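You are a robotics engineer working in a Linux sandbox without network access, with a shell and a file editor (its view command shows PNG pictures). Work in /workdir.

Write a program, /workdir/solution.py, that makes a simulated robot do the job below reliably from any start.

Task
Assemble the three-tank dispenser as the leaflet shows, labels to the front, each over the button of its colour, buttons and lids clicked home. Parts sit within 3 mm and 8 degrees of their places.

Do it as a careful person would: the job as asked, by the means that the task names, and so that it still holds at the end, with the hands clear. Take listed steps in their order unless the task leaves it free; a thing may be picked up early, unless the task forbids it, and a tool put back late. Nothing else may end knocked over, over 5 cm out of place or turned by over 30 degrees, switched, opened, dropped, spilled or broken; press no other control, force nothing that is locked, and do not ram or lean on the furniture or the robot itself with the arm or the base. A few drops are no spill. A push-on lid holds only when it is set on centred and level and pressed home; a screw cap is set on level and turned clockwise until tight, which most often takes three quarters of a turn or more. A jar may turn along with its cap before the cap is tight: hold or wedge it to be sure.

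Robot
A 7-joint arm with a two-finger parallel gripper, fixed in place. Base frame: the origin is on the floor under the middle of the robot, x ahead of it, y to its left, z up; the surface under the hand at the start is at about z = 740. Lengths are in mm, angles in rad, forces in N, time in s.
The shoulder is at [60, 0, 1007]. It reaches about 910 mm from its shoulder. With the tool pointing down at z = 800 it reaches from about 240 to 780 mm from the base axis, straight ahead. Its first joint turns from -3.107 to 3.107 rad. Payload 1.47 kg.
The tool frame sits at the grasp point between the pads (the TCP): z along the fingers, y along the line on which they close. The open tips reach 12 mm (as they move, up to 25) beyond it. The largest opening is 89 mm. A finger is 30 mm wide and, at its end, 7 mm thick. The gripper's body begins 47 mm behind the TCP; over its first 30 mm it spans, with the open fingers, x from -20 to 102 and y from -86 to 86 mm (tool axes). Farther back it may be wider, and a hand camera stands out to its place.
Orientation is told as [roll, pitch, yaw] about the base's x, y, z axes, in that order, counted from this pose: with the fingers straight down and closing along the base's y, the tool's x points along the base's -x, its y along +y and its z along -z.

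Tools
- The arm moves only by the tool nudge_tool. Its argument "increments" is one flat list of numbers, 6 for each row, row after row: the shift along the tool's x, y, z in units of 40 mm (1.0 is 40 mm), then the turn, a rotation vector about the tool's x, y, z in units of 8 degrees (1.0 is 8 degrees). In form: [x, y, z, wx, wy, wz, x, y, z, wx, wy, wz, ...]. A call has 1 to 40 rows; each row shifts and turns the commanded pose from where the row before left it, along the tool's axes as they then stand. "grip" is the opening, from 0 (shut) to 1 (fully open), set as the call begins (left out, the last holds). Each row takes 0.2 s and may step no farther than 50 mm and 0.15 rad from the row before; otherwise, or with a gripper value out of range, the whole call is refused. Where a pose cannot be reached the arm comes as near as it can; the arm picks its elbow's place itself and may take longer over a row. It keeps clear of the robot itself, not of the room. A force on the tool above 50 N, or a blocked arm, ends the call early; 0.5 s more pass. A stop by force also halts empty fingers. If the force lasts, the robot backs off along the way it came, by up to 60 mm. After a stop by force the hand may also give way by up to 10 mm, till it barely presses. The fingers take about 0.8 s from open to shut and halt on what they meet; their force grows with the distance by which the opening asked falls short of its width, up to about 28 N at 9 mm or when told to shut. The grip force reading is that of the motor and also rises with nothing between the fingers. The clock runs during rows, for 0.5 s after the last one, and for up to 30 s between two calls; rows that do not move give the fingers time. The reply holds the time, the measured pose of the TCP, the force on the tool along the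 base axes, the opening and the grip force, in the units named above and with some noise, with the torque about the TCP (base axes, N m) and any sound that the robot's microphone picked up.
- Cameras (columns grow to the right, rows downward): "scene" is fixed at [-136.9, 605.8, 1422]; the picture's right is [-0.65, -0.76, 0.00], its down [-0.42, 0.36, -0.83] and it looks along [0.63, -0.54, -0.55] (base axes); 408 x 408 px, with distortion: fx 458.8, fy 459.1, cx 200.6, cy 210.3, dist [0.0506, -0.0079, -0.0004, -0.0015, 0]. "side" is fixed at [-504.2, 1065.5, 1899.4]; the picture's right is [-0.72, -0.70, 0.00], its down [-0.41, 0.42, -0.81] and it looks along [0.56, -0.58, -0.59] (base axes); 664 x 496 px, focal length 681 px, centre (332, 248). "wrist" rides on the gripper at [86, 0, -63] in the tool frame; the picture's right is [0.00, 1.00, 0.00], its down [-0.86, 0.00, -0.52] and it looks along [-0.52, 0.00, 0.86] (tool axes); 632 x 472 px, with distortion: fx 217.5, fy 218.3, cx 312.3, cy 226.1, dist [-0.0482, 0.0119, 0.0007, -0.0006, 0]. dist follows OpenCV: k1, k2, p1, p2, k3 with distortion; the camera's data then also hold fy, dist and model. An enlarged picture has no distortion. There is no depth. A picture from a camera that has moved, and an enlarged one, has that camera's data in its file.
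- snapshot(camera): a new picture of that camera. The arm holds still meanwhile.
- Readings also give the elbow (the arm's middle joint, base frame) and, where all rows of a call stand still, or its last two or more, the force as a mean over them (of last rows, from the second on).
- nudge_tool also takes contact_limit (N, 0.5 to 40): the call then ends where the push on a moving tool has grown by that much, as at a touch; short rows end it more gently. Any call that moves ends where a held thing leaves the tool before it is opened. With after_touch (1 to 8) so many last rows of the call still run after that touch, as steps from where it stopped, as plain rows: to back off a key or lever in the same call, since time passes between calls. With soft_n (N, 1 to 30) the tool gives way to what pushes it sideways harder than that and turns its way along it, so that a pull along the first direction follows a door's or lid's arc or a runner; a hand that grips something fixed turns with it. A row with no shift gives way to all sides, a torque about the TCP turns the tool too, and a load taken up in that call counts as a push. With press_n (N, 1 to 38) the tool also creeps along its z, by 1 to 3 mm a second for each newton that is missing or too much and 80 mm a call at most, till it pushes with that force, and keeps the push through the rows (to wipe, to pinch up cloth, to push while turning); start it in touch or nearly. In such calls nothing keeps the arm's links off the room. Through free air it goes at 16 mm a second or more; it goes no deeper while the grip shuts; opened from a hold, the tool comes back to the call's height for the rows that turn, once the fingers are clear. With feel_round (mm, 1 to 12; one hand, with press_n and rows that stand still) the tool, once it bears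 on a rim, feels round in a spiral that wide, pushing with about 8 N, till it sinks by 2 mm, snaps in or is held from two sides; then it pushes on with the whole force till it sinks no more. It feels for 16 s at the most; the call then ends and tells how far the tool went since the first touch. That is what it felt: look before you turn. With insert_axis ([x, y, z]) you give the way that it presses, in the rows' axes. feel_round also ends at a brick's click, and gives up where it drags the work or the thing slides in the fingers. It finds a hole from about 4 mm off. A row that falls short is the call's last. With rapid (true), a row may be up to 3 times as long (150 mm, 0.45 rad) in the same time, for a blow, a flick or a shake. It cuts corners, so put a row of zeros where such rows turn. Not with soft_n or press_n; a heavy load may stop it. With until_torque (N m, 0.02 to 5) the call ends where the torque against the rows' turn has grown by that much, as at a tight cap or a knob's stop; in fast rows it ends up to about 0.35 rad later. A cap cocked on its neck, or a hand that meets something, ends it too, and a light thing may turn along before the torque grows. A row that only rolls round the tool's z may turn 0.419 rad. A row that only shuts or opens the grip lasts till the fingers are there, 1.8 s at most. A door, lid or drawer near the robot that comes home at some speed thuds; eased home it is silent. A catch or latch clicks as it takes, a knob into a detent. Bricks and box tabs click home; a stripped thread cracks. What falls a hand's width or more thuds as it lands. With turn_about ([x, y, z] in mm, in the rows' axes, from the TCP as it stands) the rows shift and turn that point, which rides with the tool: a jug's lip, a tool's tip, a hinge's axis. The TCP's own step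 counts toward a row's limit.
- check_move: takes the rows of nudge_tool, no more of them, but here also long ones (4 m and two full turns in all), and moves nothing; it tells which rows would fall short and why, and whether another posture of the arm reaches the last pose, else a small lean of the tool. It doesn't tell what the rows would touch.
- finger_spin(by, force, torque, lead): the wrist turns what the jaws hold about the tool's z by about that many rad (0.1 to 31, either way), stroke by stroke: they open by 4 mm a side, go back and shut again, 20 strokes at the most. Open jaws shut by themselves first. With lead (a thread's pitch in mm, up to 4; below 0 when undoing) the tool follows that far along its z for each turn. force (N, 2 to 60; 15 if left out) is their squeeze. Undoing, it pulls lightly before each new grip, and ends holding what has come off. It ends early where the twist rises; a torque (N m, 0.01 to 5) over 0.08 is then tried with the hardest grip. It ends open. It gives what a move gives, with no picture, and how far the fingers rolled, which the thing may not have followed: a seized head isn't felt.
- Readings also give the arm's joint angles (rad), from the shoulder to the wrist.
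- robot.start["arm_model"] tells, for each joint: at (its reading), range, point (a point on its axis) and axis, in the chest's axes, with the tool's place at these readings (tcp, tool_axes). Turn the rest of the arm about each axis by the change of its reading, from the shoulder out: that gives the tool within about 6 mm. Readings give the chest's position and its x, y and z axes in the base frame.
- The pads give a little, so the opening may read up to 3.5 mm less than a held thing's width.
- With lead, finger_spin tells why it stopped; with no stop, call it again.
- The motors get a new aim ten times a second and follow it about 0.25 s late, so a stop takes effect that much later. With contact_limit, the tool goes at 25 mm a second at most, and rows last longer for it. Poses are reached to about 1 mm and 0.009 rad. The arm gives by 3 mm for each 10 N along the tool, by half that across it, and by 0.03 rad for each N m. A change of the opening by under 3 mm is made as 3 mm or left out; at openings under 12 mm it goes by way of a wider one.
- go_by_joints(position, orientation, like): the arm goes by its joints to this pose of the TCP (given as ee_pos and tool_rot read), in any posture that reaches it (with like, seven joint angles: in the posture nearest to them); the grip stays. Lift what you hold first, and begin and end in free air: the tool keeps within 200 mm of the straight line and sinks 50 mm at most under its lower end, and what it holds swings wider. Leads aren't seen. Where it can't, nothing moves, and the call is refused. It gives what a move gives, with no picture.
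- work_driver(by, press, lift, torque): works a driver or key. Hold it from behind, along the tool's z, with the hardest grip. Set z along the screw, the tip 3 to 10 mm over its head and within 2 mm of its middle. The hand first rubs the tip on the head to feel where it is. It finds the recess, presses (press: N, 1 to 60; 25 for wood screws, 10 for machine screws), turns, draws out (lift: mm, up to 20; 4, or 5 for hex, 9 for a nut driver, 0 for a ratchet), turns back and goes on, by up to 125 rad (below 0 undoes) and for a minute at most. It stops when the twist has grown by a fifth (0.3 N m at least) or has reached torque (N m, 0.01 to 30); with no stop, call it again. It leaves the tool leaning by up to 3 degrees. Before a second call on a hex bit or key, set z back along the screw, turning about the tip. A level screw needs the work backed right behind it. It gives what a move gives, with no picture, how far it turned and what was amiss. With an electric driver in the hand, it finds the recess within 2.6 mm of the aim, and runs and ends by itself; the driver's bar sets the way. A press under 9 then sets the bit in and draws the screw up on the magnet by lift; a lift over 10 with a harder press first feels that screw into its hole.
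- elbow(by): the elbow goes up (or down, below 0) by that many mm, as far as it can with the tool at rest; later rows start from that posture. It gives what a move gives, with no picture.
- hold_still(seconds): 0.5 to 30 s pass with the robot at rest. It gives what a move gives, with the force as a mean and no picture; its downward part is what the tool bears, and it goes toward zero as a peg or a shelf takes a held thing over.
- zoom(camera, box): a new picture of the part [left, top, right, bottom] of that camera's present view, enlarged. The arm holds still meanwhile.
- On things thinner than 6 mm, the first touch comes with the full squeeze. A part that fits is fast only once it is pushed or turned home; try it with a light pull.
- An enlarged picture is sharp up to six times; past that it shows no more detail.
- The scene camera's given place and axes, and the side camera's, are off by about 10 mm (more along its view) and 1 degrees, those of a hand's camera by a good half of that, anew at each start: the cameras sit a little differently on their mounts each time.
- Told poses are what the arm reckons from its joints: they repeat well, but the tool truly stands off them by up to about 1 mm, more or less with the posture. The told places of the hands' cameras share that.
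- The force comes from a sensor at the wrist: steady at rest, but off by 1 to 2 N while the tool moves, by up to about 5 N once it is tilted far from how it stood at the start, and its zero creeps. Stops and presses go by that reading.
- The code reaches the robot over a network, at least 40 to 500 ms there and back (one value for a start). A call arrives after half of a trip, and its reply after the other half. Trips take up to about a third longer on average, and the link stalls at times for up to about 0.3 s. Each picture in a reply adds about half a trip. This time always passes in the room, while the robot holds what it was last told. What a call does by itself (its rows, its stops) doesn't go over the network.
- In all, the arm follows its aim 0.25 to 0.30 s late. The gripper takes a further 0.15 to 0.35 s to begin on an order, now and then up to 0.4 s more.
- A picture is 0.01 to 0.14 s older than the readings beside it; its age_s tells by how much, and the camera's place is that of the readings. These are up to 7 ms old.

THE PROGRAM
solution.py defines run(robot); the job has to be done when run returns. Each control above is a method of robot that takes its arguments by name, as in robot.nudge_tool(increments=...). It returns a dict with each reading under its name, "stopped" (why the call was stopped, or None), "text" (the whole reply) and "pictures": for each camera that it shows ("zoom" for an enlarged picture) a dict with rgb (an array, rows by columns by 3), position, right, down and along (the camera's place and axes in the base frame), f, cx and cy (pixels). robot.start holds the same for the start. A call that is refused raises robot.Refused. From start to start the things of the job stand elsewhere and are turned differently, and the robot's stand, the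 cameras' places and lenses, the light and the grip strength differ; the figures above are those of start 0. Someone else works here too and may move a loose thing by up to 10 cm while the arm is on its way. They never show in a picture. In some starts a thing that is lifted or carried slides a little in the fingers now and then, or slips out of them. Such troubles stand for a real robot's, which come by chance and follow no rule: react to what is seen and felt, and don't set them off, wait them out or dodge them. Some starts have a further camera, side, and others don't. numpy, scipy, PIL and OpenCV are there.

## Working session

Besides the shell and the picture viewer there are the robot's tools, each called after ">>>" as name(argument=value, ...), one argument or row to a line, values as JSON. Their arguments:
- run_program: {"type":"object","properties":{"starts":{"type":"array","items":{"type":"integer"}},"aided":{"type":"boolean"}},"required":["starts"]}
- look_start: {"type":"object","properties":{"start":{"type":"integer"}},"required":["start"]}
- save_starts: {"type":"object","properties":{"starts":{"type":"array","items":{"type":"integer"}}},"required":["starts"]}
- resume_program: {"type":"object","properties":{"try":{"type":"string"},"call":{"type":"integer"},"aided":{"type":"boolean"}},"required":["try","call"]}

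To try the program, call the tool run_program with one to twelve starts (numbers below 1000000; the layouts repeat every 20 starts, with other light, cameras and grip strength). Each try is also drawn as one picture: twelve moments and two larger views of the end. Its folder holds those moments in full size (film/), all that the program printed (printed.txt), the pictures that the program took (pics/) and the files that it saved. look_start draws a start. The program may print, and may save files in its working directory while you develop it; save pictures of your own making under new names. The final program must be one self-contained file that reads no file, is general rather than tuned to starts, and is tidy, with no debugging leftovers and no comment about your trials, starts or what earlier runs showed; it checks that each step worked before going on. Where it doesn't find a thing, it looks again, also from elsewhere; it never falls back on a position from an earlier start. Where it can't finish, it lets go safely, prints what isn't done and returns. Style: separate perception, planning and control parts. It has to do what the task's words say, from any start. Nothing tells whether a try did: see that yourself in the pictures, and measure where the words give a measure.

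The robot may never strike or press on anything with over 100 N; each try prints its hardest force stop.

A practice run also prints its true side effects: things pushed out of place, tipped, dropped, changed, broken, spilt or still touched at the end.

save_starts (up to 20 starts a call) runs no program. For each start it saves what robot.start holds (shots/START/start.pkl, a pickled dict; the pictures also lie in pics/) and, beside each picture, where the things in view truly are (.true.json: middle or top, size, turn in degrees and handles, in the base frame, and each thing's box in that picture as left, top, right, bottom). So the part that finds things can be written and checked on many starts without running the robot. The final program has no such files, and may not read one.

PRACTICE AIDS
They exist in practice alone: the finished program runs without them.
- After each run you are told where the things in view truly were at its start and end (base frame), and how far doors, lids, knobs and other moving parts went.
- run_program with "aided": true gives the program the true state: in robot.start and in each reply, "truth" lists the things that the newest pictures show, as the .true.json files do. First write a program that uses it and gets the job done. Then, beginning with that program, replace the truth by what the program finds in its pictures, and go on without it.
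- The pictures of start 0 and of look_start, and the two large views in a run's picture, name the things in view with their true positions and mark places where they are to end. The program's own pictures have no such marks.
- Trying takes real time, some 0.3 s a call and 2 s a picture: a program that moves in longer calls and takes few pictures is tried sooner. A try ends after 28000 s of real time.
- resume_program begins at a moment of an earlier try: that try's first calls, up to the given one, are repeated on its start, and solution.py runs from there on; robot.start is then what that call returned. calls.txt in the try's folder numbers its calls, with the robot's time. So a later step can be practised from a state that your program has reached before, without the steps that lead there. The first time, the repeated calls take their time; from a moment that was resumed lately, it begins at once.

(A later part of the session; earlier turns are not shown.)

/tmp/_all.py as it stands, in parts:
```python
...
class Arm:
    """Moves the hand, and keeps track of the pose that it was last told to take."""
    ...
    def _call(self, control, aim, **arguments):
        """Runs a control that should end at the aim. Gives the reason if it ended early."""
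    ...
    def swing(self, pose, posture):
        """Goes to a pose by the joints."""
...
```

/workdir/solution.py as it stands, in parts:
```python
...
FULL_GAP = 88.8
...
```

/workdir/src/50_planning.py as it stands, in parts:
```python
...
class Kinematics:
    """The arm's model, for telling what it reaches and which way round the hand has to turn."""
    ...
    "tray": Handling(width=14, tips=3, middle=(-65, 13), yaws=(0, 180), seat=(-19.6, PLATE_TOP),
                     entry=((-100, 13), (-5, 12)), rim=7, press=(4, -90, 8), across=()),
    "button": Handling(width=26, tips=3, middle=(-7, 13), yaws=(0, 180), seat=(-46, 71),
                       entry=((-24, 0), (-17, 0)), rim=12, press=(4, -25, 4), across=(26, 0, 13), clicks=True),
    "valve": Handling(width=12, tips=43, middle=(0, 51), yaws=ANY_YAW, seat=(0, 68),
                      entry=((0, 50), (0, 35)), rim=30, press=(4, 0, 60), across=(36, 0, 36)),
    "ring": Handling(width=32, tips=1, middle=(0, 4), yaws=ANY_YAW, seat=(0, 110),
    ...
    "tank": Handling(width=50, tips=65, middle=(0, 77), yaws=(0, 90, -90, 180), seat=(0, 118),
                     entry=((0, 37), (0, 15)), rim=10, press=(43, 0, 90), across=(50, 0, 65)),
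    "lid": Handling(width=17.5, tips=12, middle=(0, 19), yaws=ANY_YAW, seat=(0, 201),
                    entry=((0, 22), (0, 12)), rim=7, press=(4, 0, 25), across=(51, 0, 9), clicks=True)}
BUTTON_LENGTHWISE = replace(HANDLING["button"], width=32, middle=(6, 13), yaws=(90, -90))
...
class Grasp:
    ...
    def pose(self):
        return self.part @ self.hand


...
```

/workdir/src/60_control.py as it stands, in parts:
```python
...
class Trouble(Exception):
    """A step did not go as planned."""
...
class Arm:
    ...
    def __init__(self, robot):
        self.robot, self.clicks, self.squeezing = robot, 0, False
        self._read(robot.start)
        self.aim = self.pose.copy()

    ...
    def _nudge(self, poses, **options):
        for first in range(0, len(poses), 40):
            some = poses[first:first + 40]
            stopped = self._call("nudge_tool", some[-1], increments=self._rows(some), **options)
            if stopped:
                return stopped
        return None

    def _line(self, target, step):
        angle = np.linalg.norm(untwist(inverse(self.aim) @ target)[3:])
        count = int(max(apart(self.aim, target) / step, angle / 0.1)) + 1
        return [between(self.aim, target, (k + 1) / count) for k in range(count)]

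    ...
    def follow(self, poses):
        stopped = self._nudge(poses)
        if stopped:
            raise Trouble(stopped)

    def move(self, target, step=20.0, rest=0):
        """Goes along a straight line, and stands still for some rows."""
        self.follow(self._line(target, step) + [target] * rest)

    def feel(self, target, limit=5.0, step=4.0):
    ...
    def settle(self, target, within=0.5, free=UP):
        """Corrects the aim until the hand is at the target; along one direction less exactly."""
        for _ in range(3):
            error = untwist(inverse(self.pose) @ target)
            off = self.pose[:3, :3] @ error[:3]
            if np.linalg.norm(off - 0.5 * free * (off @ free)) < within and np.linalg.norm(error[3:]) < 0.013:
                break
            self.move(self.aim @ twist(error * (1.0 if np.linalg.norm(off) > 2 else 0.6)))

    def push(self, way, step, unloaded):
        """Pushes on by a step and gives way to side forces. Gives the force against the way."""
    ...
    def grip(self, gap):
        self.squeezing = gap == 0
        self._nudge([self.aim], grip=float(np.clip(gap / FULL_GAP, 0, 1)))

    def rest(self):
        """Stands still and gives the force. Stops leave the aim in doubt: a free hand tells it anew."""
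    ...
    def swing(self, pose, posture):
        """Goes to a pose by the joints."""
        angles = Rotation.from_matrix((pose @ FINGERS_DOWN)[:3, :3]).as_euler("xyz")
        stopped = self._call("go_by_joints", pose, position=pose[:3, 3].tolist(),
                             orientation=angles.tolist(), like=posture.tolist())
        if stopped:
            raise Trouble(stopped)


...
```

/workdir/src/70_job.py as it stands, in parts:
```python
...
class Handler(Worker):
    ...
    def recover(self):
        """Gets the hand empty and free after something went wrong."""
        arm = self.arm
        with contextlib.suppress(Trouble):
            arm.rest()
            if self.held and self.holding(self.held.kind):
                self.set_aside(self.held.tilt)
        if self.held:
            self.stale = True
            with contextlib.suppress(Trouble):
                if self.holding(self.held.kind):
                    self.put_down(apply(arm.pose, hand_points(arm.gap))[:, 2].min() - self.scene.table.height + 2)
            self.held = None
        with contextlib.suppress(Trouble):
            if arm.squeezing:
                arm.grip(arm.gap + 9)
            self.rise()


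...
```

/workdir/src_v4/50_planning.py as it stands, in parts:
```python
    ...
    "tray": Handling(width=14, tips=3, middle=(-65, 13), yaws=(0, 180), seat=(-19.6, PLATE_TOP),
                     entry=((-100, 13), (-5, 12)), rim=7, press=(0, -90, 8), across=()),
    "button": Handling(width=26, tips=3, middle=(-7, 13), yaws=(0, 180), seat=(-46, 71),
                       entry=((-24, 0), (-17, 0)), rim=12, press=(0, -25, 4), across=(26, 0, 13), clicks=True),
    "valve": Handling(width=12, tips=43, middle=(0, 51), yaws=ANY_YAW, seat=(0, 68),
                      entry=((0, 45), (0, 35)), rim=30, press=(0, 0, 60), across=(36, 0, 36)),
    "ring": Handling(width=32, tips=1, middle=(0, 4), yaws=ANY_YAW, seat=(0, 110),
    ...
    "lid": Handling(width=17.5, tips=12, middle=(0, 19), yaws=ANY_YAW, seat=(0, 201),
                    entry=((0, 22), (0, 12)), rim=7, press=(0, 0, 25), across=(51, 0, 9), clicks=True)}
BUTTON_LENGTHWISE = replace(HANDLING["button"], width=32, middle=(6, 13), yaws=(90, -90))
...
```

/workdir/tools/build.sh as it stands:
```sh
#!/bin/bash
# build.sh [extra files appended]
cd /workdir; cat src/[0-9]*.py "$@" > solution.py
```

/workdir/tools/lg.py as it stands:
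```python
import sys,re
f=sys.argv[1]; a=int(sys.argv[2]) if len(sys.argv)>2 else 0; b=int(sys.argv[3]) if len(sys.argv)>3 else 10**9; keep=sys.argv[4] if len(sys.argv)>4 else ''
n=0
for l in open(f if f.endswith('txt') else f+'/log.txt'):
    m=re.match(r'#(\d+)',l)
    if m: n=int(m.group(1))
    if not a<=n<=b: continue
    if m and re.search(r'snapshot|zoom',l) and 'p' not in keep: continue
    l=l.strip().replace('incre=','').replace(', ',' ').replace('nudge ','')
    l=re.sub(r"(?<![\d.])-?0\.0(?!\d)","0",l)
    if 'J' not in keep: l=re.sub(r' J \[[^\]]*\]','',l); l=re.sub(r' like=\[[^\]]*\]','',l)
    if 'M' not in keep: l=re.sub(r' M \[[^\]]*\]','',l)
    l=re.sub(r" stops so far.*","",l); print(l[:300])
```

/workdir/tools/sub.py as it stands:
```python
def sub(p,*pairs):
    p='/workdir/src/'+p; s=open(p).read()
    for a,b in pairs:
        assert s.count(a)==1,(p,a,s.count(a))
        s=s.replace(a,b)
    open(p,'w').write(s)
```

```bash
cd /workdir && python3 tools/lg.py runs/026_start27 74 100 J | cut -c1-250; echo; python3 tools/lg.py runs/026_start21 48 170 | grep -E "^[A-Z=]|seen|ledges" | cut -c1-420; python3 tools/lg.py runs/026_start30 92 150 | grep -E "^[A-Z=]|seen|ledges" | cut -c1-420
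```

```text
#75 [239.8 38.6 153.6 0 0 -36.5 12] -> 116.2 [24.4 502.3 879.2] [0 0 13.3] F [0.1 0 -0.1] gap 20.8 0 J [-0.85 -0.27 2.45 2.04 0.22 0.9 -1.89]
#76 [0 0 0 0 0 0 1] grip=0.32 -> 117.2 [24.5 502.3 879.2] [0 0 13.3] F [-0.01 -0.05 -0.07] gap 27.6 0.3 J [-0.85 -0.27 2.45 2.04 0.22 0.9 -1.89]
#77 [0 0 0 0 0 0 2] -> 118.3 [24.5 502.3 879.2] [0 0 13.3] F [0 -0.07 -0.08] gap 27.6 0.1 J [-0.85 -0.27 2.45 2.04 0.22 0.9 -1.89]
#79 [0 0 66.8 0 0 0 9] conta=6.0 -> 122.7 [23.1 503.1 812.9] [0 0 13.3] F [0 0 0.1] gap 27.6 0 J [-0.93 -0.4 2.55 2.08 0.32 0.75 -1.96]
seen (0.92 1.0 0.61 0.01) [-0.74 -0.7   0.   -0.    0.    0.3 ]
#81 [0.7 -1.0 0 0 0 -0.3 1] -> 123.8 [23.0 501.8 812.5] [0 0 13.3] F [0 0.1 0.3] gap 27.6 0 J [-0.93 -0.39 2.55 2.09 0.32 0.75 -1.96]
#82 [0 0 45.0 0 0 0 6] conta=6.0 -> 126.2 [23.5 501.6 767.8] [-0.1 0 13.7] F [-0.3 0 0.1] gap 27.6 0.1 J [-1.1 -0.46 2.74 2.1 0.3 0.63 -1.94]
seen (0.88 1.0 0.57 0.01) [ 0.07 -0.03  0.   -0.   -0.    0.01]
#84 [0 0 0 0 0 0 1] grip=0 -> 127.6 [23.3 501.5 767.9] [-0.1 -0.1 13.7] F [-0.17 -0.08 0.23] gap 14.0 28.5 J [-1.1 -0.46 2.74 2.1 0.3 0.63 -1.94]
gripped 0.84 212 [ 0.32 -0.15 -0.07  0.06  0.11 -0.02]
#87 [24.5 152.9 -91.7 0.2 0 241.5 40] -> 136.8 [164.8 468.4 794.5] [-0.2 0.2 -179.4] F [0.1 0.1 -0.7] gap 14.0 27.9 J [-0.92 -0.47 2.26 2.18 0.56 0.73 0.95] stopped in row 31: the arm was blocked (arm near the robot's body); th
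TROUBLE tray 1 stopped in row 31: the arm was blocked (arm near the robot's body); the commanded pose is now the measured one
#88 [0 0 0 0 0 0 2] -> 138.6 [165.5 468.1 794.7] [-0.2 0.1 -179.3] F [0.08 0 -0.82] gap 14.0 27.6 J [-0.93 -0.47 2.26 2.18 0.56 0.72 0.94] 
ASIDE tray 0 [101.09 462.97 740.  ] [ 54.8  416.8  767.9   -0.01  -0.13  45.09]
#90 [-8.6 -150.0 -0.2 0.1 -0.8 -224.5 34] -> 147.4 [55.0 415.9 796.6] [0 0.2 45.0] F [0.1 0.2 -0.9] gap 14.0 27.4 J [-1.01 -0.16 2.6 2.44 0.15 0.58 -2.46] 
hold 0.74 208 [ 0.39  0.18  0.58 -0.02 -0.19  0.07] | slid 0.74 208 [ 0.4   0.18  0.59 -0.02 -0.19  0.08]
#92 [0.3 -0.1 0.4 0 0.2 0.1 1] -> 148.6 [54.9 415.8 796.4] [0.2 -0.2 45.5] F [0.1 0.3 -0.9] gap 14.0 27.3 J [-1.01 -0.15 2.6 2.44 0.15 0.56 -2.46] 
#93 [0 0 35.0 0 0 0 18] conta=3.0 -> 152.8 [55.0 416.2 767.4] [0.1 0 45.4] F [-0.2 0 0.3] gap 14.0 27.7 J [-1.02 -0.25 2.63 2.44 0.26 0.5 -2.54] stopped in row 18: the force on the tool changed by as much as was ask
#94 [0 0 0 0 0 0 1] grip=0.26 -> 154.0 [55.1 416.2 767.4] [0.1 0 45.4] F [-0.02 -0.01 0.25] gap 23.2 0.1 J [-1.02 -0.25 2.63 2.44 0.26 0.5 -2.54] 
#95 [0 0.2 -112.6 0 0 0 6] -> 155.8 [55.8 415.3 880.2] [0.1 0 45.4] F [0 0.1 0.3] gap 23.2 0.1 J [-0.92 0.07 2.5 2.38 -0.06 0.83 -2.31] 
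===== tray 1
#97 [-192.6 -32.0 -153.5 0.1 -0.1 68.6 12] -> 159.0 [262.6 433.6 1033.7] [0 -0.1 -23.4] F [0 0 -0.1] gap 23.2 0 J [-1.16 0 2.29 1.85 0 1.29 -1.6] 
#98 go_by posit=[261.53 434.56 1033.42] orien=[0 0 -0.4] like=[1.14 0 0 1.85 0 1.29 -1.6] -> 162.4 [261.5 434.0 1033.5] [0 -0.1 -23.3] F [0.1 -0.1 0] gap 23.2 0.1 J [-1.16 0 2.3 1.85 0 1.29 -1.6] 
#100 [125.2 -144.7 -45.9 -29.5 31.0 106.4 18] -> 166.9 [72.2 483.9 1096.2] [-0.1 31.3 -134.8] F [-0.2 0 0.1] gap 23.2 0 J [-0.98 0.27 2.75 2.07 -0.63 1.08 1.22] 

SURVEY [('tray' 0 480.0 159.0 0.76) ('tank' 0 597.0 341.0 0.81) ('tank' 0 663.0 226.0 0.74) ('tank' 0 620.0 125.0 0.73) ('lid' 0 501.0 -237.0 0.81) ('lid' 0 562.0 -420.0 0.8) ('lid' 0 531.0 -337.0 0.8) ('valve' 0 681.0 -88.0 0.81) ('valve' 0 488.0 -112.0 0.81) ('valve' 0 622.0 -278.0 0.74) ('button'
CAL [-6.24 -0.43 -4.3  -0.1  -0.46 -0.16] [ 86.63   0.02 -63.8 ] [601.65 -53.72 740.  ] 0.053689727907443446 [ 98.99  23.48 -56.23]
===== tray 1
PICK valve 0 [ 488.28 -111.6   740.  ] cost 0 gap 26 [ 488.28 -111.6   807.92    0.      0.   -165.06]
seen (0 0 -0.01 0.02) [-8.65 -2.15  0.   -0.   -0.    0.  ]
TROUBLE tray 1 the valve is no longer where it was
===== tray 1
on ledges []
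SURVEY [('tray' 0 480.0 159.0 0.73) ('tank' 0 620.0 125.0 0.8) ('tank' 0 597.0 341.0 0.79) ('tank' 0 662.0 226.0 0.78) ('lid' 0 562.0 -420.0 0.82) ('lid' 0 531.0 -337.0 0.81) ('lid' 0 500.0 -237.0 0.8) ('valve' 0 681.0 -89.0 0.83) ('valve' 0 486.0 -60.0 0.8) ('valve' 0 622.0 -278.0 0.75) ('button' 0
SURVEY [('tray' 0 480.0 160.0 0.73) ('tank' 0 620.0 125.0 0.75) ('tank' 0 663.0 226.0 0.74) ('tank' 0 597.0 341.0 0.72) ('lid' 0 562.0 -420.0 0.85) ('lid' 0 531.0 -336.0 0.83) ('lid' 0 501.0 -237.0 0.79) ('valve' 0 680.0 -88.0 0.82) ('valve' 0 487.0 -60.0 0.79) ('valve' 0 622.0 -277.0 0.72) ('button
PICK valve 0 [486.87 -59.66 740.  ] cost 0 gap 26 [ 486.87  -59.66  807.92   -0.     -0.   -150.06]
seen (0.93 0.99 0.46 0.01) [ 1.67 -0.04  0.    0.    0.    0.  ]
seen (0.9 0.99 -0.39 0.01) [ 0.21 -0.36  0.    0.    0.   -0.  ]
ASIDE valve 0 [ 468.18 -490.08  740.  ] [ 468.07 -489.95  807.9    -0.11   -0.23    0.13]
PICK tray 0 [416.22 227.41 740.  ] cost 0.28 gap 28 [480.43 217.33 767.96  -0.    -0.   171.09]
seen (0.21 0.18 0.1 0.02) [-2.06 -5.    0.   -0.    0.    2.3 ]
TROUBLE tray 1 the tray is no longer where it was
===== tray 1
SURVEY [('tray' 0 406.0 323.0 0.55) ('tank' 0 555.0 120.0 0.83) ('tank' 0 658.0 213.0 0.81) ('tank' 0 620.0 330.0 0.78) ('lid' 0 476.0 -316.0 0.79) ('lid' 0 455.0 -405.0 0.79) ('lid' 0 429.0 -479.0 0.77) ('valve' 0 412.0 -572.0 0.8) ('valve' 0 525.0 -455.0 0.78) ('valve' 0 388.0 -273.0 0.75) ('butto
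PICK tray 0 [406.07 323.07 740.  ] cost 0.29 gap 28 [470.01 311.36 767.96  -0.    -0.   169.63]
seen (0.9 1.0 0.71 0.01) [ 0.36  0.11 -0.   -0.   -0.    0.57]
seen (0.88 1.0 0.42 0.01) [ 0.07  0.17 -0.   -0.   -0.    0.13]
```

```bash
cd /workdir && python3 - <<'EOF'
import re,glob,numpy as np
for f in sorted(glob.glob('/workdir/runs/02[456]_start*/log.txt')):
    prev=None; ok=0; bad=[]
    for l in open(f):
        m=re.search(r' J (\[[^\]]*\])',l)
        if 'go_by' in l and 'REFUSED' in l: bad.append('REF'); continue
        if 'go_by' in l:
            like=np.array(eval(re.search(r'like=(\[[^\]]*\])',l)[1])); J=np.array(eval(m[1]))
            if np.abs(like-J).max()<0.3: ok+=1
            else: bad.append(f'{l.split()[0]} {prev[[0,2]]}->{J[[0,2]]} like {like[0]}')
        if m: prev=np.array(eval(m[1]))
    print(f[14:26],ok,len(bad),bad[:4])
EOF
python3 tools/lg.py runs/026_start27 1 76 J | grep -E "^#" | sed -E 's/ F \[[^]]*\]//; s/gap.* J/J/' | cut -c1-190 | head -44; grep SURVEY runs/026_start21/log.txt | head -3 | sed -E "s/[0-9.,-]+//g; s/[ ()']+/ /g"
```

```text
024_start12/ 8 6 ['#20 [ 1.18 -0.83]->[ 1.18 -0.83] like 0.35', '#59 [-1.35  1.67]->[-1.18  1.54] like 0.35', '#440 [ 1.77 -1.7 ]->[ 0.76 -0.41] like 0.35', '#657 [-0.87  1.23]->[-0.53  0.88] like 0.35']
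024_start13/ 3 8 ['#226 [ 1.   -0.64]->[ 1.   -0.65] like 0.35', '#309 [ 0.99 -0.64]->[ 0.99 -0.64] like 0.35', '#342 [ 1.21 -0.86]->[ 1.21 -0.86] like 0.35', '#377 [ 1.41 -1.06]->[ 1.41 -1.06] like 0.35']
024_start14/ 9 9 ['#24 [ 1.64 -1.29]->[ 1.64 -1.29] like 0.35', '#112 [ 1.9  -1.61]->[ 0.74 -0.39] like 0.35', '#199 [ 1.27 -0.92]->[ 1.27 -0.92] like 0.35', '#230 [ 1.52 -1.18]->[ 1.52 -1.17] like 0.35']
024_start15/ 8 2 ['#24 [-0.66  1.01]->[-0.66  1.01] like 0.35', '#819 [-0.78  1.14]->[-0.78  1.13] like 0.35']
024_start16/ 4 10 ['#20 [ 0.9  -0.55]->[ 0.9  -0.55] like 0.35', '#27 [ 1.54 -1.18]->[ 1.53 -1.18] like 0.35', '#186 [ 2.28 -1.94]->[ 2.28 -1.94] like 0.35', '#217 [ 2.36 -2.  ]->[ 2.35 -2.  ] like 0.35']
024_start9/l 3 6 ['#24 [-1.22  1.52]->[-0.11  0.45] like 0.35', '#52 [-1.81  2.15]->[-1.81  2.15] like 0.35', '#185 [ 1.04 -0.69]->[ 1.04 -0.69] like 0.35', '#633 [ 1.36 -1.  ]->[ 1.36 -1.  ] like 0.35']
025_start15/ 0 2 ['#24 [-0.66  1.  ]->[-0.66  1.  ] like 0.35', '#450 [-0.98  1.34]->[-0.98  1.34] like 0.35']
025_start17/ 6 6 ['#83 [ 0.86 -1.3 ]->[ 0.62 -1.07] like -0.44', '#120 [ 1.18 -1.62]->[ 0.06 -0.5 ] like -0.44', '#305 [ 0.7  -1.14]->[ 0.7  -1.14] like -0.44', '#495 [-2.18  1.74]->[-2.18  1.74] like -0.44']
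025_start18/ 5 9 ['#17 [-0.65  1.  ]->[-0.65  1.  ] like 0.34', '#135 [-1.04  1.38]->[-0.71  1.06] like 0.35', '#221 [-1.97  2.32]->[-1.97  2.32] like 0.35', '#228 [-1.99  2.34]->[-1.99  2.34] like 0.35']
025_start19/ 4 7 ['#8 [-0.02 -0.42]->[-0.02 -0.42] like -0.44', '#101 [-1.73  1.28]->[-1.33  0.9 ] like -0.43', '#136 [-1.78  1.33]->[-1.77  1.34] like -0.43', '#168 [-1.71  1.28]->[-1.53  1.1 ] like -0.43']
025_start2/l 2 3 ['#55 [ 1.38 -1.03]->[ 1.38 -1.03] like 0.35', '#445 [ 2.41 -2.07]->[ 2.41 -2.06] like 0.35', '#529 [-2.07  2.42]->[-2.07  2.42] like 0.35']
025_start5/l 5 10 ['#132 [ 2.08 -1.72]->[ 1.38 -1.04] like 0.35', '#167 [ 2.52 -2.17]->[ 2.52 -2.17] like 0.35', '#258 [ 2.78 -2.43]->[ 2.78 -2.43] like 0.35', '#288 [ 2.6  -2.24]->[ 2.59 -2.24] like 0.35']
026_start21/ 7 19 ['#24 [-0.62  0.97]->[-0.62  0.97] like 0.35', '#83 [-0.76  1.11]->[-0.76  1.11] like 0.35', '#90 [-0.78  1.13]->[-0.78  1.13] like 0.35', '#114 [ 2.54 -2.2 ]->[ 2.54 -2.2 ] like 0.35']
026_start27/ 9 15 ['#4 [ 1.7  -0.57]->[ 1.7  -0.57] like 1.13', '#11 [ 1.46 -0.32]->[ 1.46 -0.32] like 1.13', '#73 [-1.03  2.17]->[-1.03  2.17] like 1.14', '#98 [-1.16  2.29]->[-1.16  2.3 ] like 1.14']
026_start30/ 9 11 ['#20 [ 1.17 -0.8 ]->[ 1.17 -0.8 ] like 0.36', '#121 [ 1.26 -0.91]->[ 1.26 -0.91] like 0.35', '#128 [ 1.42 -1.07]->[ 1.42 -1.07] like 0.35', '#216 [ 2.07 -1.72]->[ 2.01 -1.64] like 0.35']
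026_start33/ 10 9 ['#20 [ 0.95 -0.59]->[ 0.95 -0.59] like 0.36', '#27 [ 1.6  -1.25]->[ 1.59 -1.25] like 0.35', '#144 [ 1.96 -1.54]->[ 1.06 -0.7 ] like 0.35', '#225 [ 1.1  -0.75]->[ 1.1  -0.75] like 0.35']
#1 [0 0 0 0 0 0 1] grip=1.0 -> 0.9 [467.1 78.2 1061.1] [0 0 0] J [1.57 -0.6 -1.05 1.97 -0.51 1.5 -2.5]
#3 [268.1 294.0 -93.7 0 0 23.5 16] -> 4.9 [257.8 420.1 1154.9] [0.1 0 -23.3] J [1.7 0 -0.57 1.5 0 1.64 -1.6]
#4 go_by posit=[258.05 420.26 1154.84] orien=[0 0 -0.41] like=[1.13 0 0 1.5 0 1.64 -1.6] -> 6.4 [257.9 419.9 1154.9] [0.1 0 -23.3] J [1.7 0 -0.57 1.5 0 1.64 -1.6]
#6 [-530.5 241.4 -58.1 -29.5 31.0 106.4 26] -> 12.3 [680.3 -148.5 1095.1] [0 30.8 -135.2] J [2.02 -0.58 -2.07 1.33 -0.06 1.19 -0.99]
#10 [445.7 -465.7 39.5 20.2 -31.0 -72.9 26] -> 18.6 [257.1 420.1 1154.4] [0.3 0 -58.6] J [1.46 0 -0.32 1.51 0 1.64 -0.98]
#11 go_by posit=[258.02 420.24 1154.84] orien=[0 0 -1.02] like=[1.13 0 0 1.5 0 1.64 -0.99] -> 19.8 [257.4 419.8 1154.5] [0.3 0 -58.7] J [1.46 -0.01 -0.32 1.51 0 1.64 -0.98]
#13 [-347.7 278.6 -13.4 -20.2 31.0 72.9 19] -> 24.4 [525.1 7.3 1096.0] [0.1 31.0 -135.1] J [0.92 -0.55 -0.87 2.16 -0.07 0.94 -0.72]
#17 [16.9 -214.9 10.1 0 0 0 9] -> 27.2 [387.3 174.7 1095.2] [0.2 30.9 -135.0] J [0.79 -0.81 -0.29 2.51 -0.1 0.89 -0.22]
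#21 [-4.3 -230.1 -2.6 0 0 0 10] -> 30.6 [221.9 334.6 1095.7] [0.2 31.0 -135.0] J [0.9 -0.78 0.25 2.5 0 0.89 0.34]
#25 [-12.6 -215.5 -7.5 0 0 0 9] -> 33.4 [59.8 478.0 1095.7] [0.2 30.9 -135.0] J [0.81 -0.4 0.79 2.11 -0.13 0.95 0.89]
#29 [187.6 178.9 112.7 0.2 0 -0.3 14] -> 39.1 [341.8 505.5 1095.4] [0.1 30.9 -135.1] J [0.55 -0.04 0.55 1.92 -0.21 0.76 0.44]
#33 [0 190.0 0 0 0 0 10] -> 42.1 [475.6 371.0 1095.1] [0 30.9 -135.0] J [0.42 -0.13 0.28 2.02 0.11 0.71 -0.14]
#37 [0 160.0 0 0 0 0 9] -> 44.9 [590.0 257.8 1095.0] [0 30.9 -135.0] J [0.29 0 0.1 1.86 0.28 0.78 -0.54]
#41 [-118.9 -32.8 53.8 -24.5 -26.0 75.4 14] -> 48.8 [493.6 279.6 1007.3] [0.1 5.1 145.2] J [0.43 0.11 0.19 1.8 -0.11 1.2 1.26]
#44 [-5.9 -41.4 -0.5 15.7 0 -179.3 27] -> 55.1 [437.3 313.6 1007.1] [0 4.7 -34.9] J [0.29 0.07 0.38 1.84 0.05 1.26 -1.88]
#47 [-9.9 -62.8 -0.9 7.0 0 -79.7 13] -> 59.0 [449.9 244.8 1007.5] [0.1 4.8 45.2] J [-0.87 0.38 1.63 1.88 -0.38 1.39 -3.06]
#50 [47.8 90.0 20.6 0 -17.0 0 7] -> 61.2 [348.4 271.0 985.2] [-0.1 -12.3 45.3] J [-1.3 0.74 2.23 2.41 -0.7 1.1 -2.63]
#52 [0 0 0 0 0 0 1] grip=0.29 -> 78.0 [348.6 271.1 985.1] [0 -12.2 45.3] J [-1.3 0.74 2.23 2.41 -0.7 1.1 -2.63]
#54 [-39.8 -28.1 108.7 17.2 12.0 163.8 25] -> 83.7 [395.6 191.0 879.0] [0.1 0.1 -119.8] J [-1.72 0.24 2.24 2.47 -0.26 0.84 -0.34]
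#55 [0 0 0 0 0 0 2] -> 84.8 [395.5 190.7 878.9] [0 0.1 -119.8] J [-1.72 0.24 2.24 2.48 -0.26 0.83 -0.34]
#57 [0 0 26.9 0 0 0 4] conta=6.0 -> 86.6 [395.7 190.7 851.9] [0 0.1 -119.8] J [-1.67 0.16 2.18 2.51 -0.2 0.74 -0.39]
#59 [0.2 1.0 0 0 0 0 1] -> 87.7 [396.7 190.1 852.1] [0 0.1 -119.8] J [-1.67 0.16 2.18 2.51 -0.2 0.74 -0.39]
#60 [0 0 45.0 0 0 0 6] conta=6.0 -> 90.1 [397.0 190.6 807.2] [0 0 -119.8] J [-1.6 -0.04 2.12 2.54 0.07 0.58 -0.59]
#62 [0 0 0 0 0 0 1] grip=0 -> 91.8 [396.9 190.5 807.2] [0 0.1 -119.8] J [-1.6 -0.04 2.12 2.54 0.07 0.58 -0.59]
#65 [164.0 -8.2 -26.2 0.1 0.1 -165.5 30] -> 99.2 [207.3 335.4 833.0] [-0.1 -0.2 45.6] J [-0.95 0.22 2.08 2.59 -0.31 0.68 -2.54]
#67 [-0.8 0 0.3 0 -0.1 0 1] -> 100.3 [207.9 336.2 833.0] [-0.1 -0.2 45.5] J [-0.94 0.22 2.08 2.59 -0.3 0.68 -2.55]
#68 [0 0 35.0 0 0 0 18] conta=3.0 -> 104.0 [207.7 336.3 807.4] [-0.1 -0.2 45.5] J [-0.84 0.09 1.98 2.61 -0.16 0.57 -2.66] stopped in row 16: the force on the tool changed by as much as was a
#69 [0 0 0 0 0 0 1] grip=0.24 -> 105.0 [207.7 336.3 807.4] [-0.1 -0.2 45.5] J [-0.83 0.09 1.98 2.61 -0.16 0.57 -2.66]
#70 [-0.2 -0.1 -72.7 0 0 0 4] -> 106.6 [208.4 336.3 880.1] [-0.1 -0.3 45.5] J [-1.01 0.38 2.18 2.53 -0.41 0.87 -2.46]
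#72 [-72.6 76.6 -153.3 0 0.2 68.7 12] -> 109.8 [261.4 435.2 1032.7] [0.2 -0.1 -23.3] J [-1.03 0 2.17 1.85 0 1.29 -1.6]
#73 go_by posit=[261.53 434.56 1033.42] orien=[0 0 -0.4] like=[1.14 0 0 1.85 0 1.29 -1.6] -> 113.1 [261.5 435.1 1032.8] [0.2 0 -23.2] J [-1.03 0 2.17 1.85 0 1.29 -1.6]
#75 [239.8 38.6 153.6 0 0 -36.5 12] -> 116.2 [24.4 502.3 879.2] [0 0 13.3] J [-0.85 -0.27 2.45 2.04 0.22 0.9 -1.89]
#76 [0 0 0 0 0 0 1] grip=0.32 -> 117.2 [24.5 502.3 879.2] [0 0 13.3] J [-0.85 -0.27 2.45 2.04 0.22 0.9 -1.89]
SURVEY [ tray tank tank tank lid lid lid valve valve valve button button button ring ring ring ]
SURVEY [ tray tank tank tank lid lid lid valve valve valve button button ring ring ring ]
SURVEY [ tray tank tank tank lid lid lid valve valve valve button button button ring ring ring ]
```

```bash
cd /workdir && python3 - <<'EOF'
import re,glob,numpy as np
rows=[]
for f in sorted(glob.glob('/workdir/runs/02[2456]_start*/log.txt')):
    prev=None
    for l in open(f):
        m=re.search(r' J (\[[^\]]*\])',l); t=re.search(r'-> ([\d.]+) (\[[^\]]*\])',l)
        if 'go_by' in l and m:
            like=np.array(eval(re.search(r'like=(\[[^\]]*\])',l)[1])); J=np.array(eval(m[1]))
            goal=np.array(eval(re.search(r'posit=(\[[^\]]*\])',l)[1]))
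            rows.append((abs(prev[0]-like[0]),abs(J[0]-like[0]),prev[0],prev[1],J[1],float(t[1])-pt,np.linalg.norm(goal-pp),f[14:26]+l.split()[0]))
        if m: prev=np.array(eval(m[1])); pt=float(t[1]); pp=np.array(eval(t[2]))
rows=[r for r in rows if r[0]>0.9]
print(len(rows),'changed by >half:',sum(r[1]<r[0]/2 for r in rows),'unchanged',sum(r[1]>r[0]-0.1 for r in rows))
for r in sorted(rows,key=lambda r:r[1]/r[0])[::4]: print('need %.2f left %.2f J1 %.2f J2 %.2f->%.2f dt %.1f d %.1f'%r[:7],r[7])
EOF
grep -m3 go_by runs/026_start27/calls.txt | cut -c1-600; grep -h "go_by" runs/0{18,19,20,21}_start*/log.txt | wc -l
```

```text
271 changed by >half: 143 unchanged 100
need 1.75 left 0.05 J1 2.10 J2 -0.54->0.00 dt 2.7 d 1.3 022_start3/l#318
need 1.74 left 0.07 J1 2.09 J2 -0.58->0.00 dt 2.8 d 0.6 026_start30/#989
need 1.81 left 0.09 J1 2.16 J2 -0.77->0.00 dt 3.0 d 1.2 025_start2/l#76
need 1.95 left 0.11 J1 2.30 J2 -1.10->0.00 dt 3.0 d 1.0 026_start30/#239
need 1.74 left 0.11 J1 2.09 J2 -0.57->0.00 dt 3.0 d 0.9 026_start33/#322
need 1.81 left 0.13 J1 -1.46 J2 -0.75->0.00 dt 3.1 d 1.6 024_start16/#586
need 1.69 left 0.13 J1 2.04 J2 -0.42->-0.00 dt 3.0 d 0.4 026_start33/#928
need 1.49 left 0.12 J1 -1.14 J2 0.31->0.00 dt 2.8 d 0.7 022_start0/l#472
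need 1.70 left 0.14 J1 2.05 J2 -0.48->0.00 dt 2.8 d 1.0 024_start12/#459
need 1.70 left 0.15 J1 2.05 J2 -0.46->-0.00 dt 2.9 d 1.1 024_start15/#216
need 1.74 left 0.16 J1 2.88 J2 -0.60->0.00 dt 2.7 d 0.4 026_start27/#312
need 1.70 left 0.17 J1 -1.35 J2 -0.42->0.00 dt 2.7 d 1.3 022_start3/l#652
need 1.71 left 0.18 J1 2.05 J2 -0.47->0.00 dt 2.8 d 0.8 022_start3/l#24
need 1.63 left 0.18 J1 2.77 J2 -0.31->0.00 dt 2.7 d 1.0 026_start27/#842
need 1.65 left 0.19 J1 2.00 J2 -0.26->-0.00 dt 3.0 d 0.4 026_start33/#163
need 1.67 left 0.20 J1 2.02 J2 -0.35->0.00 dt 3.0 d 0.8 022_start8/l#24
need 1.67 left 0.21 J1 2.02 J2 -0.37->0.00 dt 3.0 d 1.6 025_start18/#555
need 1.40 left 0.18 J1 1.75 J2 0.57->0.00 dt 2.9 d 1.3 025_start5/l#626
need 1.44 left 0.19 J1 -1.09 J2 0.46->0.00 dt 2.7 d 0.4 022_start4/l#54
need 1.47 left 0.20 J1 -1.91 J2 0.31->0.00 dt 2.6 d 1.5 025_start17/#214
need 1.44 left 0.20 J1 -1.09 J2 0.40->0.00 dt 2.7 d 0.4 022_start6/l#338
need 1.40 left 0.20 J1 1.75 J2 0.52->0.00 dt 2.9 d 2.0 024_start12/#236
need 1.52 left 0.23 J1 1.87 J2 0.25->-0.00 dt 2.7 d 1.3 024_start14/#35
need 1.49 left 0.23 J1 -0.35 J2 0.35->0.00 dt 2.7 d 1.9 026_start27/#584
need 1.58 left 0.25 J1 1.93 J2 -0.17->-0.00 dt 2.8 d 1.4 022_start0/l#535
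need 1.62 left 0.26 J1 -1.27 J2 -0.24->0.00 dt 2.7 d 1.4 024_start12/#145
need 1.52 left 0.25 J1 1.09 J2 0.13->0.00 dt 2.6 d 1.2 025_start19/#322
need 1.46 left 0.25 J1 1.81 J2 0.39->0.00 dt 2.8 d 0.6 026_start30/#458
need 1.52 left 0.27 J1 -0.38 J2 0.24->0.00 dt 2.6 d 0.3 026_start27/#878
need 1.49 left 0.27 J1 1.84 J2 0.18->-0.00 dt 2.6 d 1.5 022_start4/l#134
need 1.40 left 0.28 J1 -1.05 J2 0.58->-0.00 dt 2.9 d 0.2 024_start12/#721
need 1.64 left 0.35 J1 1.99 J2 -0.18->0.00 dt 2.8 d 1.0 026_start21/#1033
need 1.65 left 0.37 J1 -1.30 J2 -0.12->-0.00 dt 2.8 d 0.8 024_start13/#647
need 1.52 left 0.41 J1 -1.17 J2 0.10->-0.00 dt 2.8 d 0.9 024_start16/#461
need 1.62 left 0.50 J1 1.18 J2 0.01->-0.00 dt 3.4 d 0.9 025_start17/#120
need 1.59 left 0.71 J1 1.94 J2 -0.12->-0.00 dt 2.9 d 0.4 026_start33/#843
need 1.70 left 0.92 J1 -1.35 J2 0.03->0.00 dt 2.9 d 1.1 024_start12/#757
need 1.42 left 0.96 J1 -1.07 J2 0.03->0.00 dt 2.5 d 1.4 024_start12/#825
need 1.22 left 0.88 J1 -0.87 J2 0.02->0.00 dt 2.4 d 2.1 024_start12/#657
need 1.30 left 1.06 J1 0.86 J2 0.02->0.01 dt 2.3 d 1.5 025_start17/#83
need 1.42 left 1.22 J1 -1.07 J2 -0.04->-0.01 dt 2.5 d 0.7 024_start13/#482
need 1.87 left 1.65 J1 2.22 J2 -0.02->0.04 dt 3.2 d 1.7 024_start16/#285
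need 1.75 left 1.60 J1 2.10 J2 -0.00->0.02 dt 3.1 d 0.7 022_start4/l#166
need 1.68 left 1.61 J1 2.03 J2 -0.01->-0.02 dt 3.0 d 0.7 022_start0/l#159
need 1.19 left 1.18 J1 1.54 J2 0.00->-0.00 dt 2.4 d 1.2 024_start16/#27
need 1.74 left 1.73 J1 -1.39 J2 0.01->0.02 dt 3.0 d 1.6 022_start1/l#102
need 2.09 left 2.08 J1 -1.74 J2 -0.01->-0.00 dt 3.3 d 1.0 022_start8/l#200
need 1.31 left 1.31 J1 1.66 J2 0.01->0.01 dt 2.5 d 1.0 022_start0/l#503
need 1.94 left 1.94 J1 2.29 J2 -0.00->-0.00 dt 3.0 d 0.5 022_start3/l#460
need 0.98 left 0.98 J1 1.33 J2 0.01->0.00 dt 2.0 d 1.1 022_start4/l#79
need 1.29 left 1.29 J1 1.64 J2 -0.01->-0.01 dt 2.4 d 0.6 022_start6/l#142
need 1.31 left 1.31 J1 -0.96 J2 -0.01->0.00 dt 2.3 d 1.3 022_start6/l#463
need 0.92 left 0.92 J1 1.27 J2 -0.00->-0.00 dt 2.0 d 1.2 024_start14/#199
need 1.93 left 1.93 J1 2.28 J2 0.01->0.00 dt 3.3 d 1.3 024_start16/#186
need 1.01 left 1.01 J1 1.36 J2 -0.00->0.00 dt 2.0 d 0.7 024_start9/l#633
need 1.33 left 1.33 J1 -0.98 J2 0.01->0.02 dt 2.5 d 1.8 025_start15/#450
need 2.32 left 2.32 J1 -1.97 J2 -0.00->0.00 dt 3.7 d 0.9 025_start18/#221
need 2.02 left 2.02 J1 -1.67 J2 0.01->0.01 dt 3.5 d 0.5 025_start18/#249
need 2.06 left 2.06 J1 2.41 J2 0.01->0.00 dt 3.5 d 1.1 025_start2/l#445
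need 2.10 left 2.10 J1 2.45 J2 -0.00->-0.00 dt 3.3 d 0.1 025_start5/l#293
need 1.10 left 1.10 J1 1.45 J2 -0.00->-0.00 dt 2.2 d 1.9 025_start5/l#656
need 2.19 left 2.19 J1 2.54 J2 0.00->0.00 dt 3.5 d 1.0 026_start21/#114
need 1.12 left 1.12 J1 -0.77 J2 -0.01->-0.01 dt 2.2 d 0.5 026_start21/#869
need 2.17 left 2.17 J1 -1.03 J2 0.00->0.00 dt 3.3 d 1.0 026_start27/#73
need 1.33 left 1.33 J1 2.47 J2 -0.00->0.01 dt 2.3 d 0.7 026_start27/#698
need 0.91 left 0.91 J1 1.26 J2 -0.01->-0.01 dt 1.9 d 0.6 026_start30/#121
need 1.14 left 1.14 J1 1.49 J2 0.00->0.00 dt 2.2 d 0.5 026_start30/#916
need 1.27 left 1.28 J1 1.62 J2 -0.01->-0.01 dt 2.3 d 1.3 022_start3/l#675
4 6.4 s go_by_joints
11 19.8 s go_by_joints
73 113.1 s go_by_joints
117
```

```bash
cd /workdir && cat > /tmp/x.py <<'EOF'

def _run(robot):
    w = Arm(robot); k = Kinematics(robot.start)
    print(np.round(w.angles, 2), robot.start["elbow"])
    posture = np.array([1.14, 0, 0, 1.85, 0, np.pi - 1.85, -1.6]); pose = w.pose.copy()
    print(w._call("elbow", w.aim, by=-30), np.round(w.angles, 2), w.pose[:3, 3])
    w.swing(pose, posture); print(np.round(w.angles, 2), w.pose[:3, 3])
EOF
tools/build.sh tools/devlog.py /tmp/x.py; sed -n 70,74p runs/026_start27/calls.txt
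```

```text
70 106.6 s nudge_tool
71 106.8 s check_move
72 109.8 s nudge_tool
73 113.1 s go_by_joints
74 113.2 s check_move
```

>>> resume_program(
  try="026_start27",
  call=72,
  aided=true,
)

```text
start 27: the program ran to its end; ended at 114 s after 2 calls; force stops 0; side effects: none; picture: runs/027_start27/film.png
truly, at the start (base frame, mm): drip tray middle [74.0, 513.0, 752.0], turned -76.0 degrees; valve middle [719.0, -133.0, 770.0], turned 161.0 degrees; seal ring middle [488.0, 470.0, 744.0], turned 170.0 degrees; green label tank middle [280.0, 431.0, 785.0], turned -23.0 degrees; valve middle [397.0, 190.0, 770.0], turned -152.0 degrees; seal ring middle [538.0, 430.0, 744.0], turned 29.0 degrees; yellow label tank middle [376.0, 469.0, 785.0], turned -31.0 degrees; valve middle [630.0, -113.0, 770.0], turned -118.0 degrees; seal ring middle [155.0, 677.0, 744.0], turned -31.0 degrees; pink label tank middle [337.0, 581.0, 785.0], turned -51.0 degrees; green push button middle [521.0, 20.0, 753.0], turned -33.0 degrees; tank lid middle [565.0, 118.0, 752.0], turned -50.0 degrees; yellow push button middle [595.0, -45.0, 753.0], turned -29.0 degrees; tank lid middle [611.0, 57.0, 752.0], turned -48.0 degrees; pink push button middle [483.0, 63.0, 753.0], turned -53.0 degrees; tank lid middle [688.0, -51.0, 752.0], turned -57.0 degrees
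truly, at the end (base frame, mm): drip tray middle [74.0, 513.0, 752.0], turned -76.0 degrees; valve middle [719.0, -133.0, 770.0], turned 161.0 degrees; seal ring middle [488.0, 470.0, 744.0], turned 170.0 degrees; green label tank middle [280.0, 431.0, 785.0], turned -23.0 degrees; valve middle [208.0, 336.0, 770.0], turned 13.0 degrees; seal ring middle [538.0, 430.0, 744.0], turned 29.0 degrees; yellow label tank middle [376.0, 469.0, 785.0], turned -31.0 degrees; valve middle [630.0, -113.0, 770.0], turned -118.0 degrees; seal ring middle [155.0, 677.0, 744.0], turned -31.0 degrees; pink label tank middle [337.0, 581.0, 785.0], turned -51.0 degrees; green push button middle [521.0, 20.0, 753.0], turned -33.0 degrees; tank lid middle [565.0, 118.0, 752.0], turned -50.0 degrees; yellow push button middle [595.0, -45.0, 753.0], turned -29.0 degrees; tank lid middle [611.0, 57.0, 752.0], turned -48.0 degrees; pink push button middle [483.0, 63.0, 753.0], turned -53.0 degrees; tank lid middle [688.0, -51.0, 752.0], turned -57.0 degrees
[-1.03  0.    2.17  1.85 -0.    1.29 -1.6 ] [81.9, 47.0, 1299.9]
None [-0.56 -0.44  1.46  1.83  0.44  1.38 -1.94] [ 261.3  435.3 1033.3]
[ 1.02 -0.    0.11  1.86 -0.    1.28 -1.59] [ 261.5  435.3 1032.7]
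```

```bash
cd /workdir && cat > /tmp/e.py <<'EOF'
exec(open('/workdir/tools/sub.py').read())
sub('50_planning.py',
('press=(4, -90, 8)','press=(0, -90, 8)'),('press=(4, -25, 4)','press=(0, -25, 4)'),('press=(4, 0, 60)','press=(0, 0, 60)'),('press=(4, 0, 25)','press=(0, 0, 25)'),
('press=(43, 0, 90)','press=(39, 0, 90)'))
sub('60_control.py',
('self.robot, self.clicks, self.squeezing = robot, 0, False','self.robot, self.clicks, self.loaded = robot, 0, False'),
('''        self.follow(self._line(target, step) + [target] * rest)
''','''        for _ in range(3):
            stopped = self._nudge(self._line(target, step) + [target] * rest)
            if not stopped:
                return
            if self.loaded or "left the tool" not in stopped:   # else the tips only came off what they pressed
                break
        raise Trouble(stopped)
'''),
('''        self.squeezing = gap == 0
        self._nudge([self.aim], grip=float(np.clip(gap / FULL_GAP, 0, 1)))
''','''        self._nudge([self.aim], grip=float(np.clip(gap / FULL_GAP, 0, 1)))
        self.loaded = gap == 0 and self.gap > 2
'''),
('''        """Goes to a pose by the joints."""
''','''        """Goes to a pose by the joints. The shoulder only turns along while the elbow is out to one side."""
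        if abs(self.angles[1]) < 0.2 and abs(self.angles[0] - posture[0]) > 0.6:
            self._call("elbow", self.aim, by=-30)
'''))
sub('70_job.py',('if arm.squeezing:','if arm.loaded:'))
EOF
python3 /tmp/e.py; grep -n squeezing src/*.py; echo 'DROPS = (dict(tray=0.2, button=0.15, valve=0.2, ring=0.15, tank=0.2, lid=0.25), 3, 1)' > /tmp/x.py; tools/build.sh tools/devlog.py /tmp/x.py; python3 -m py_compile solution.py && echo ok
```

```text
ok
```

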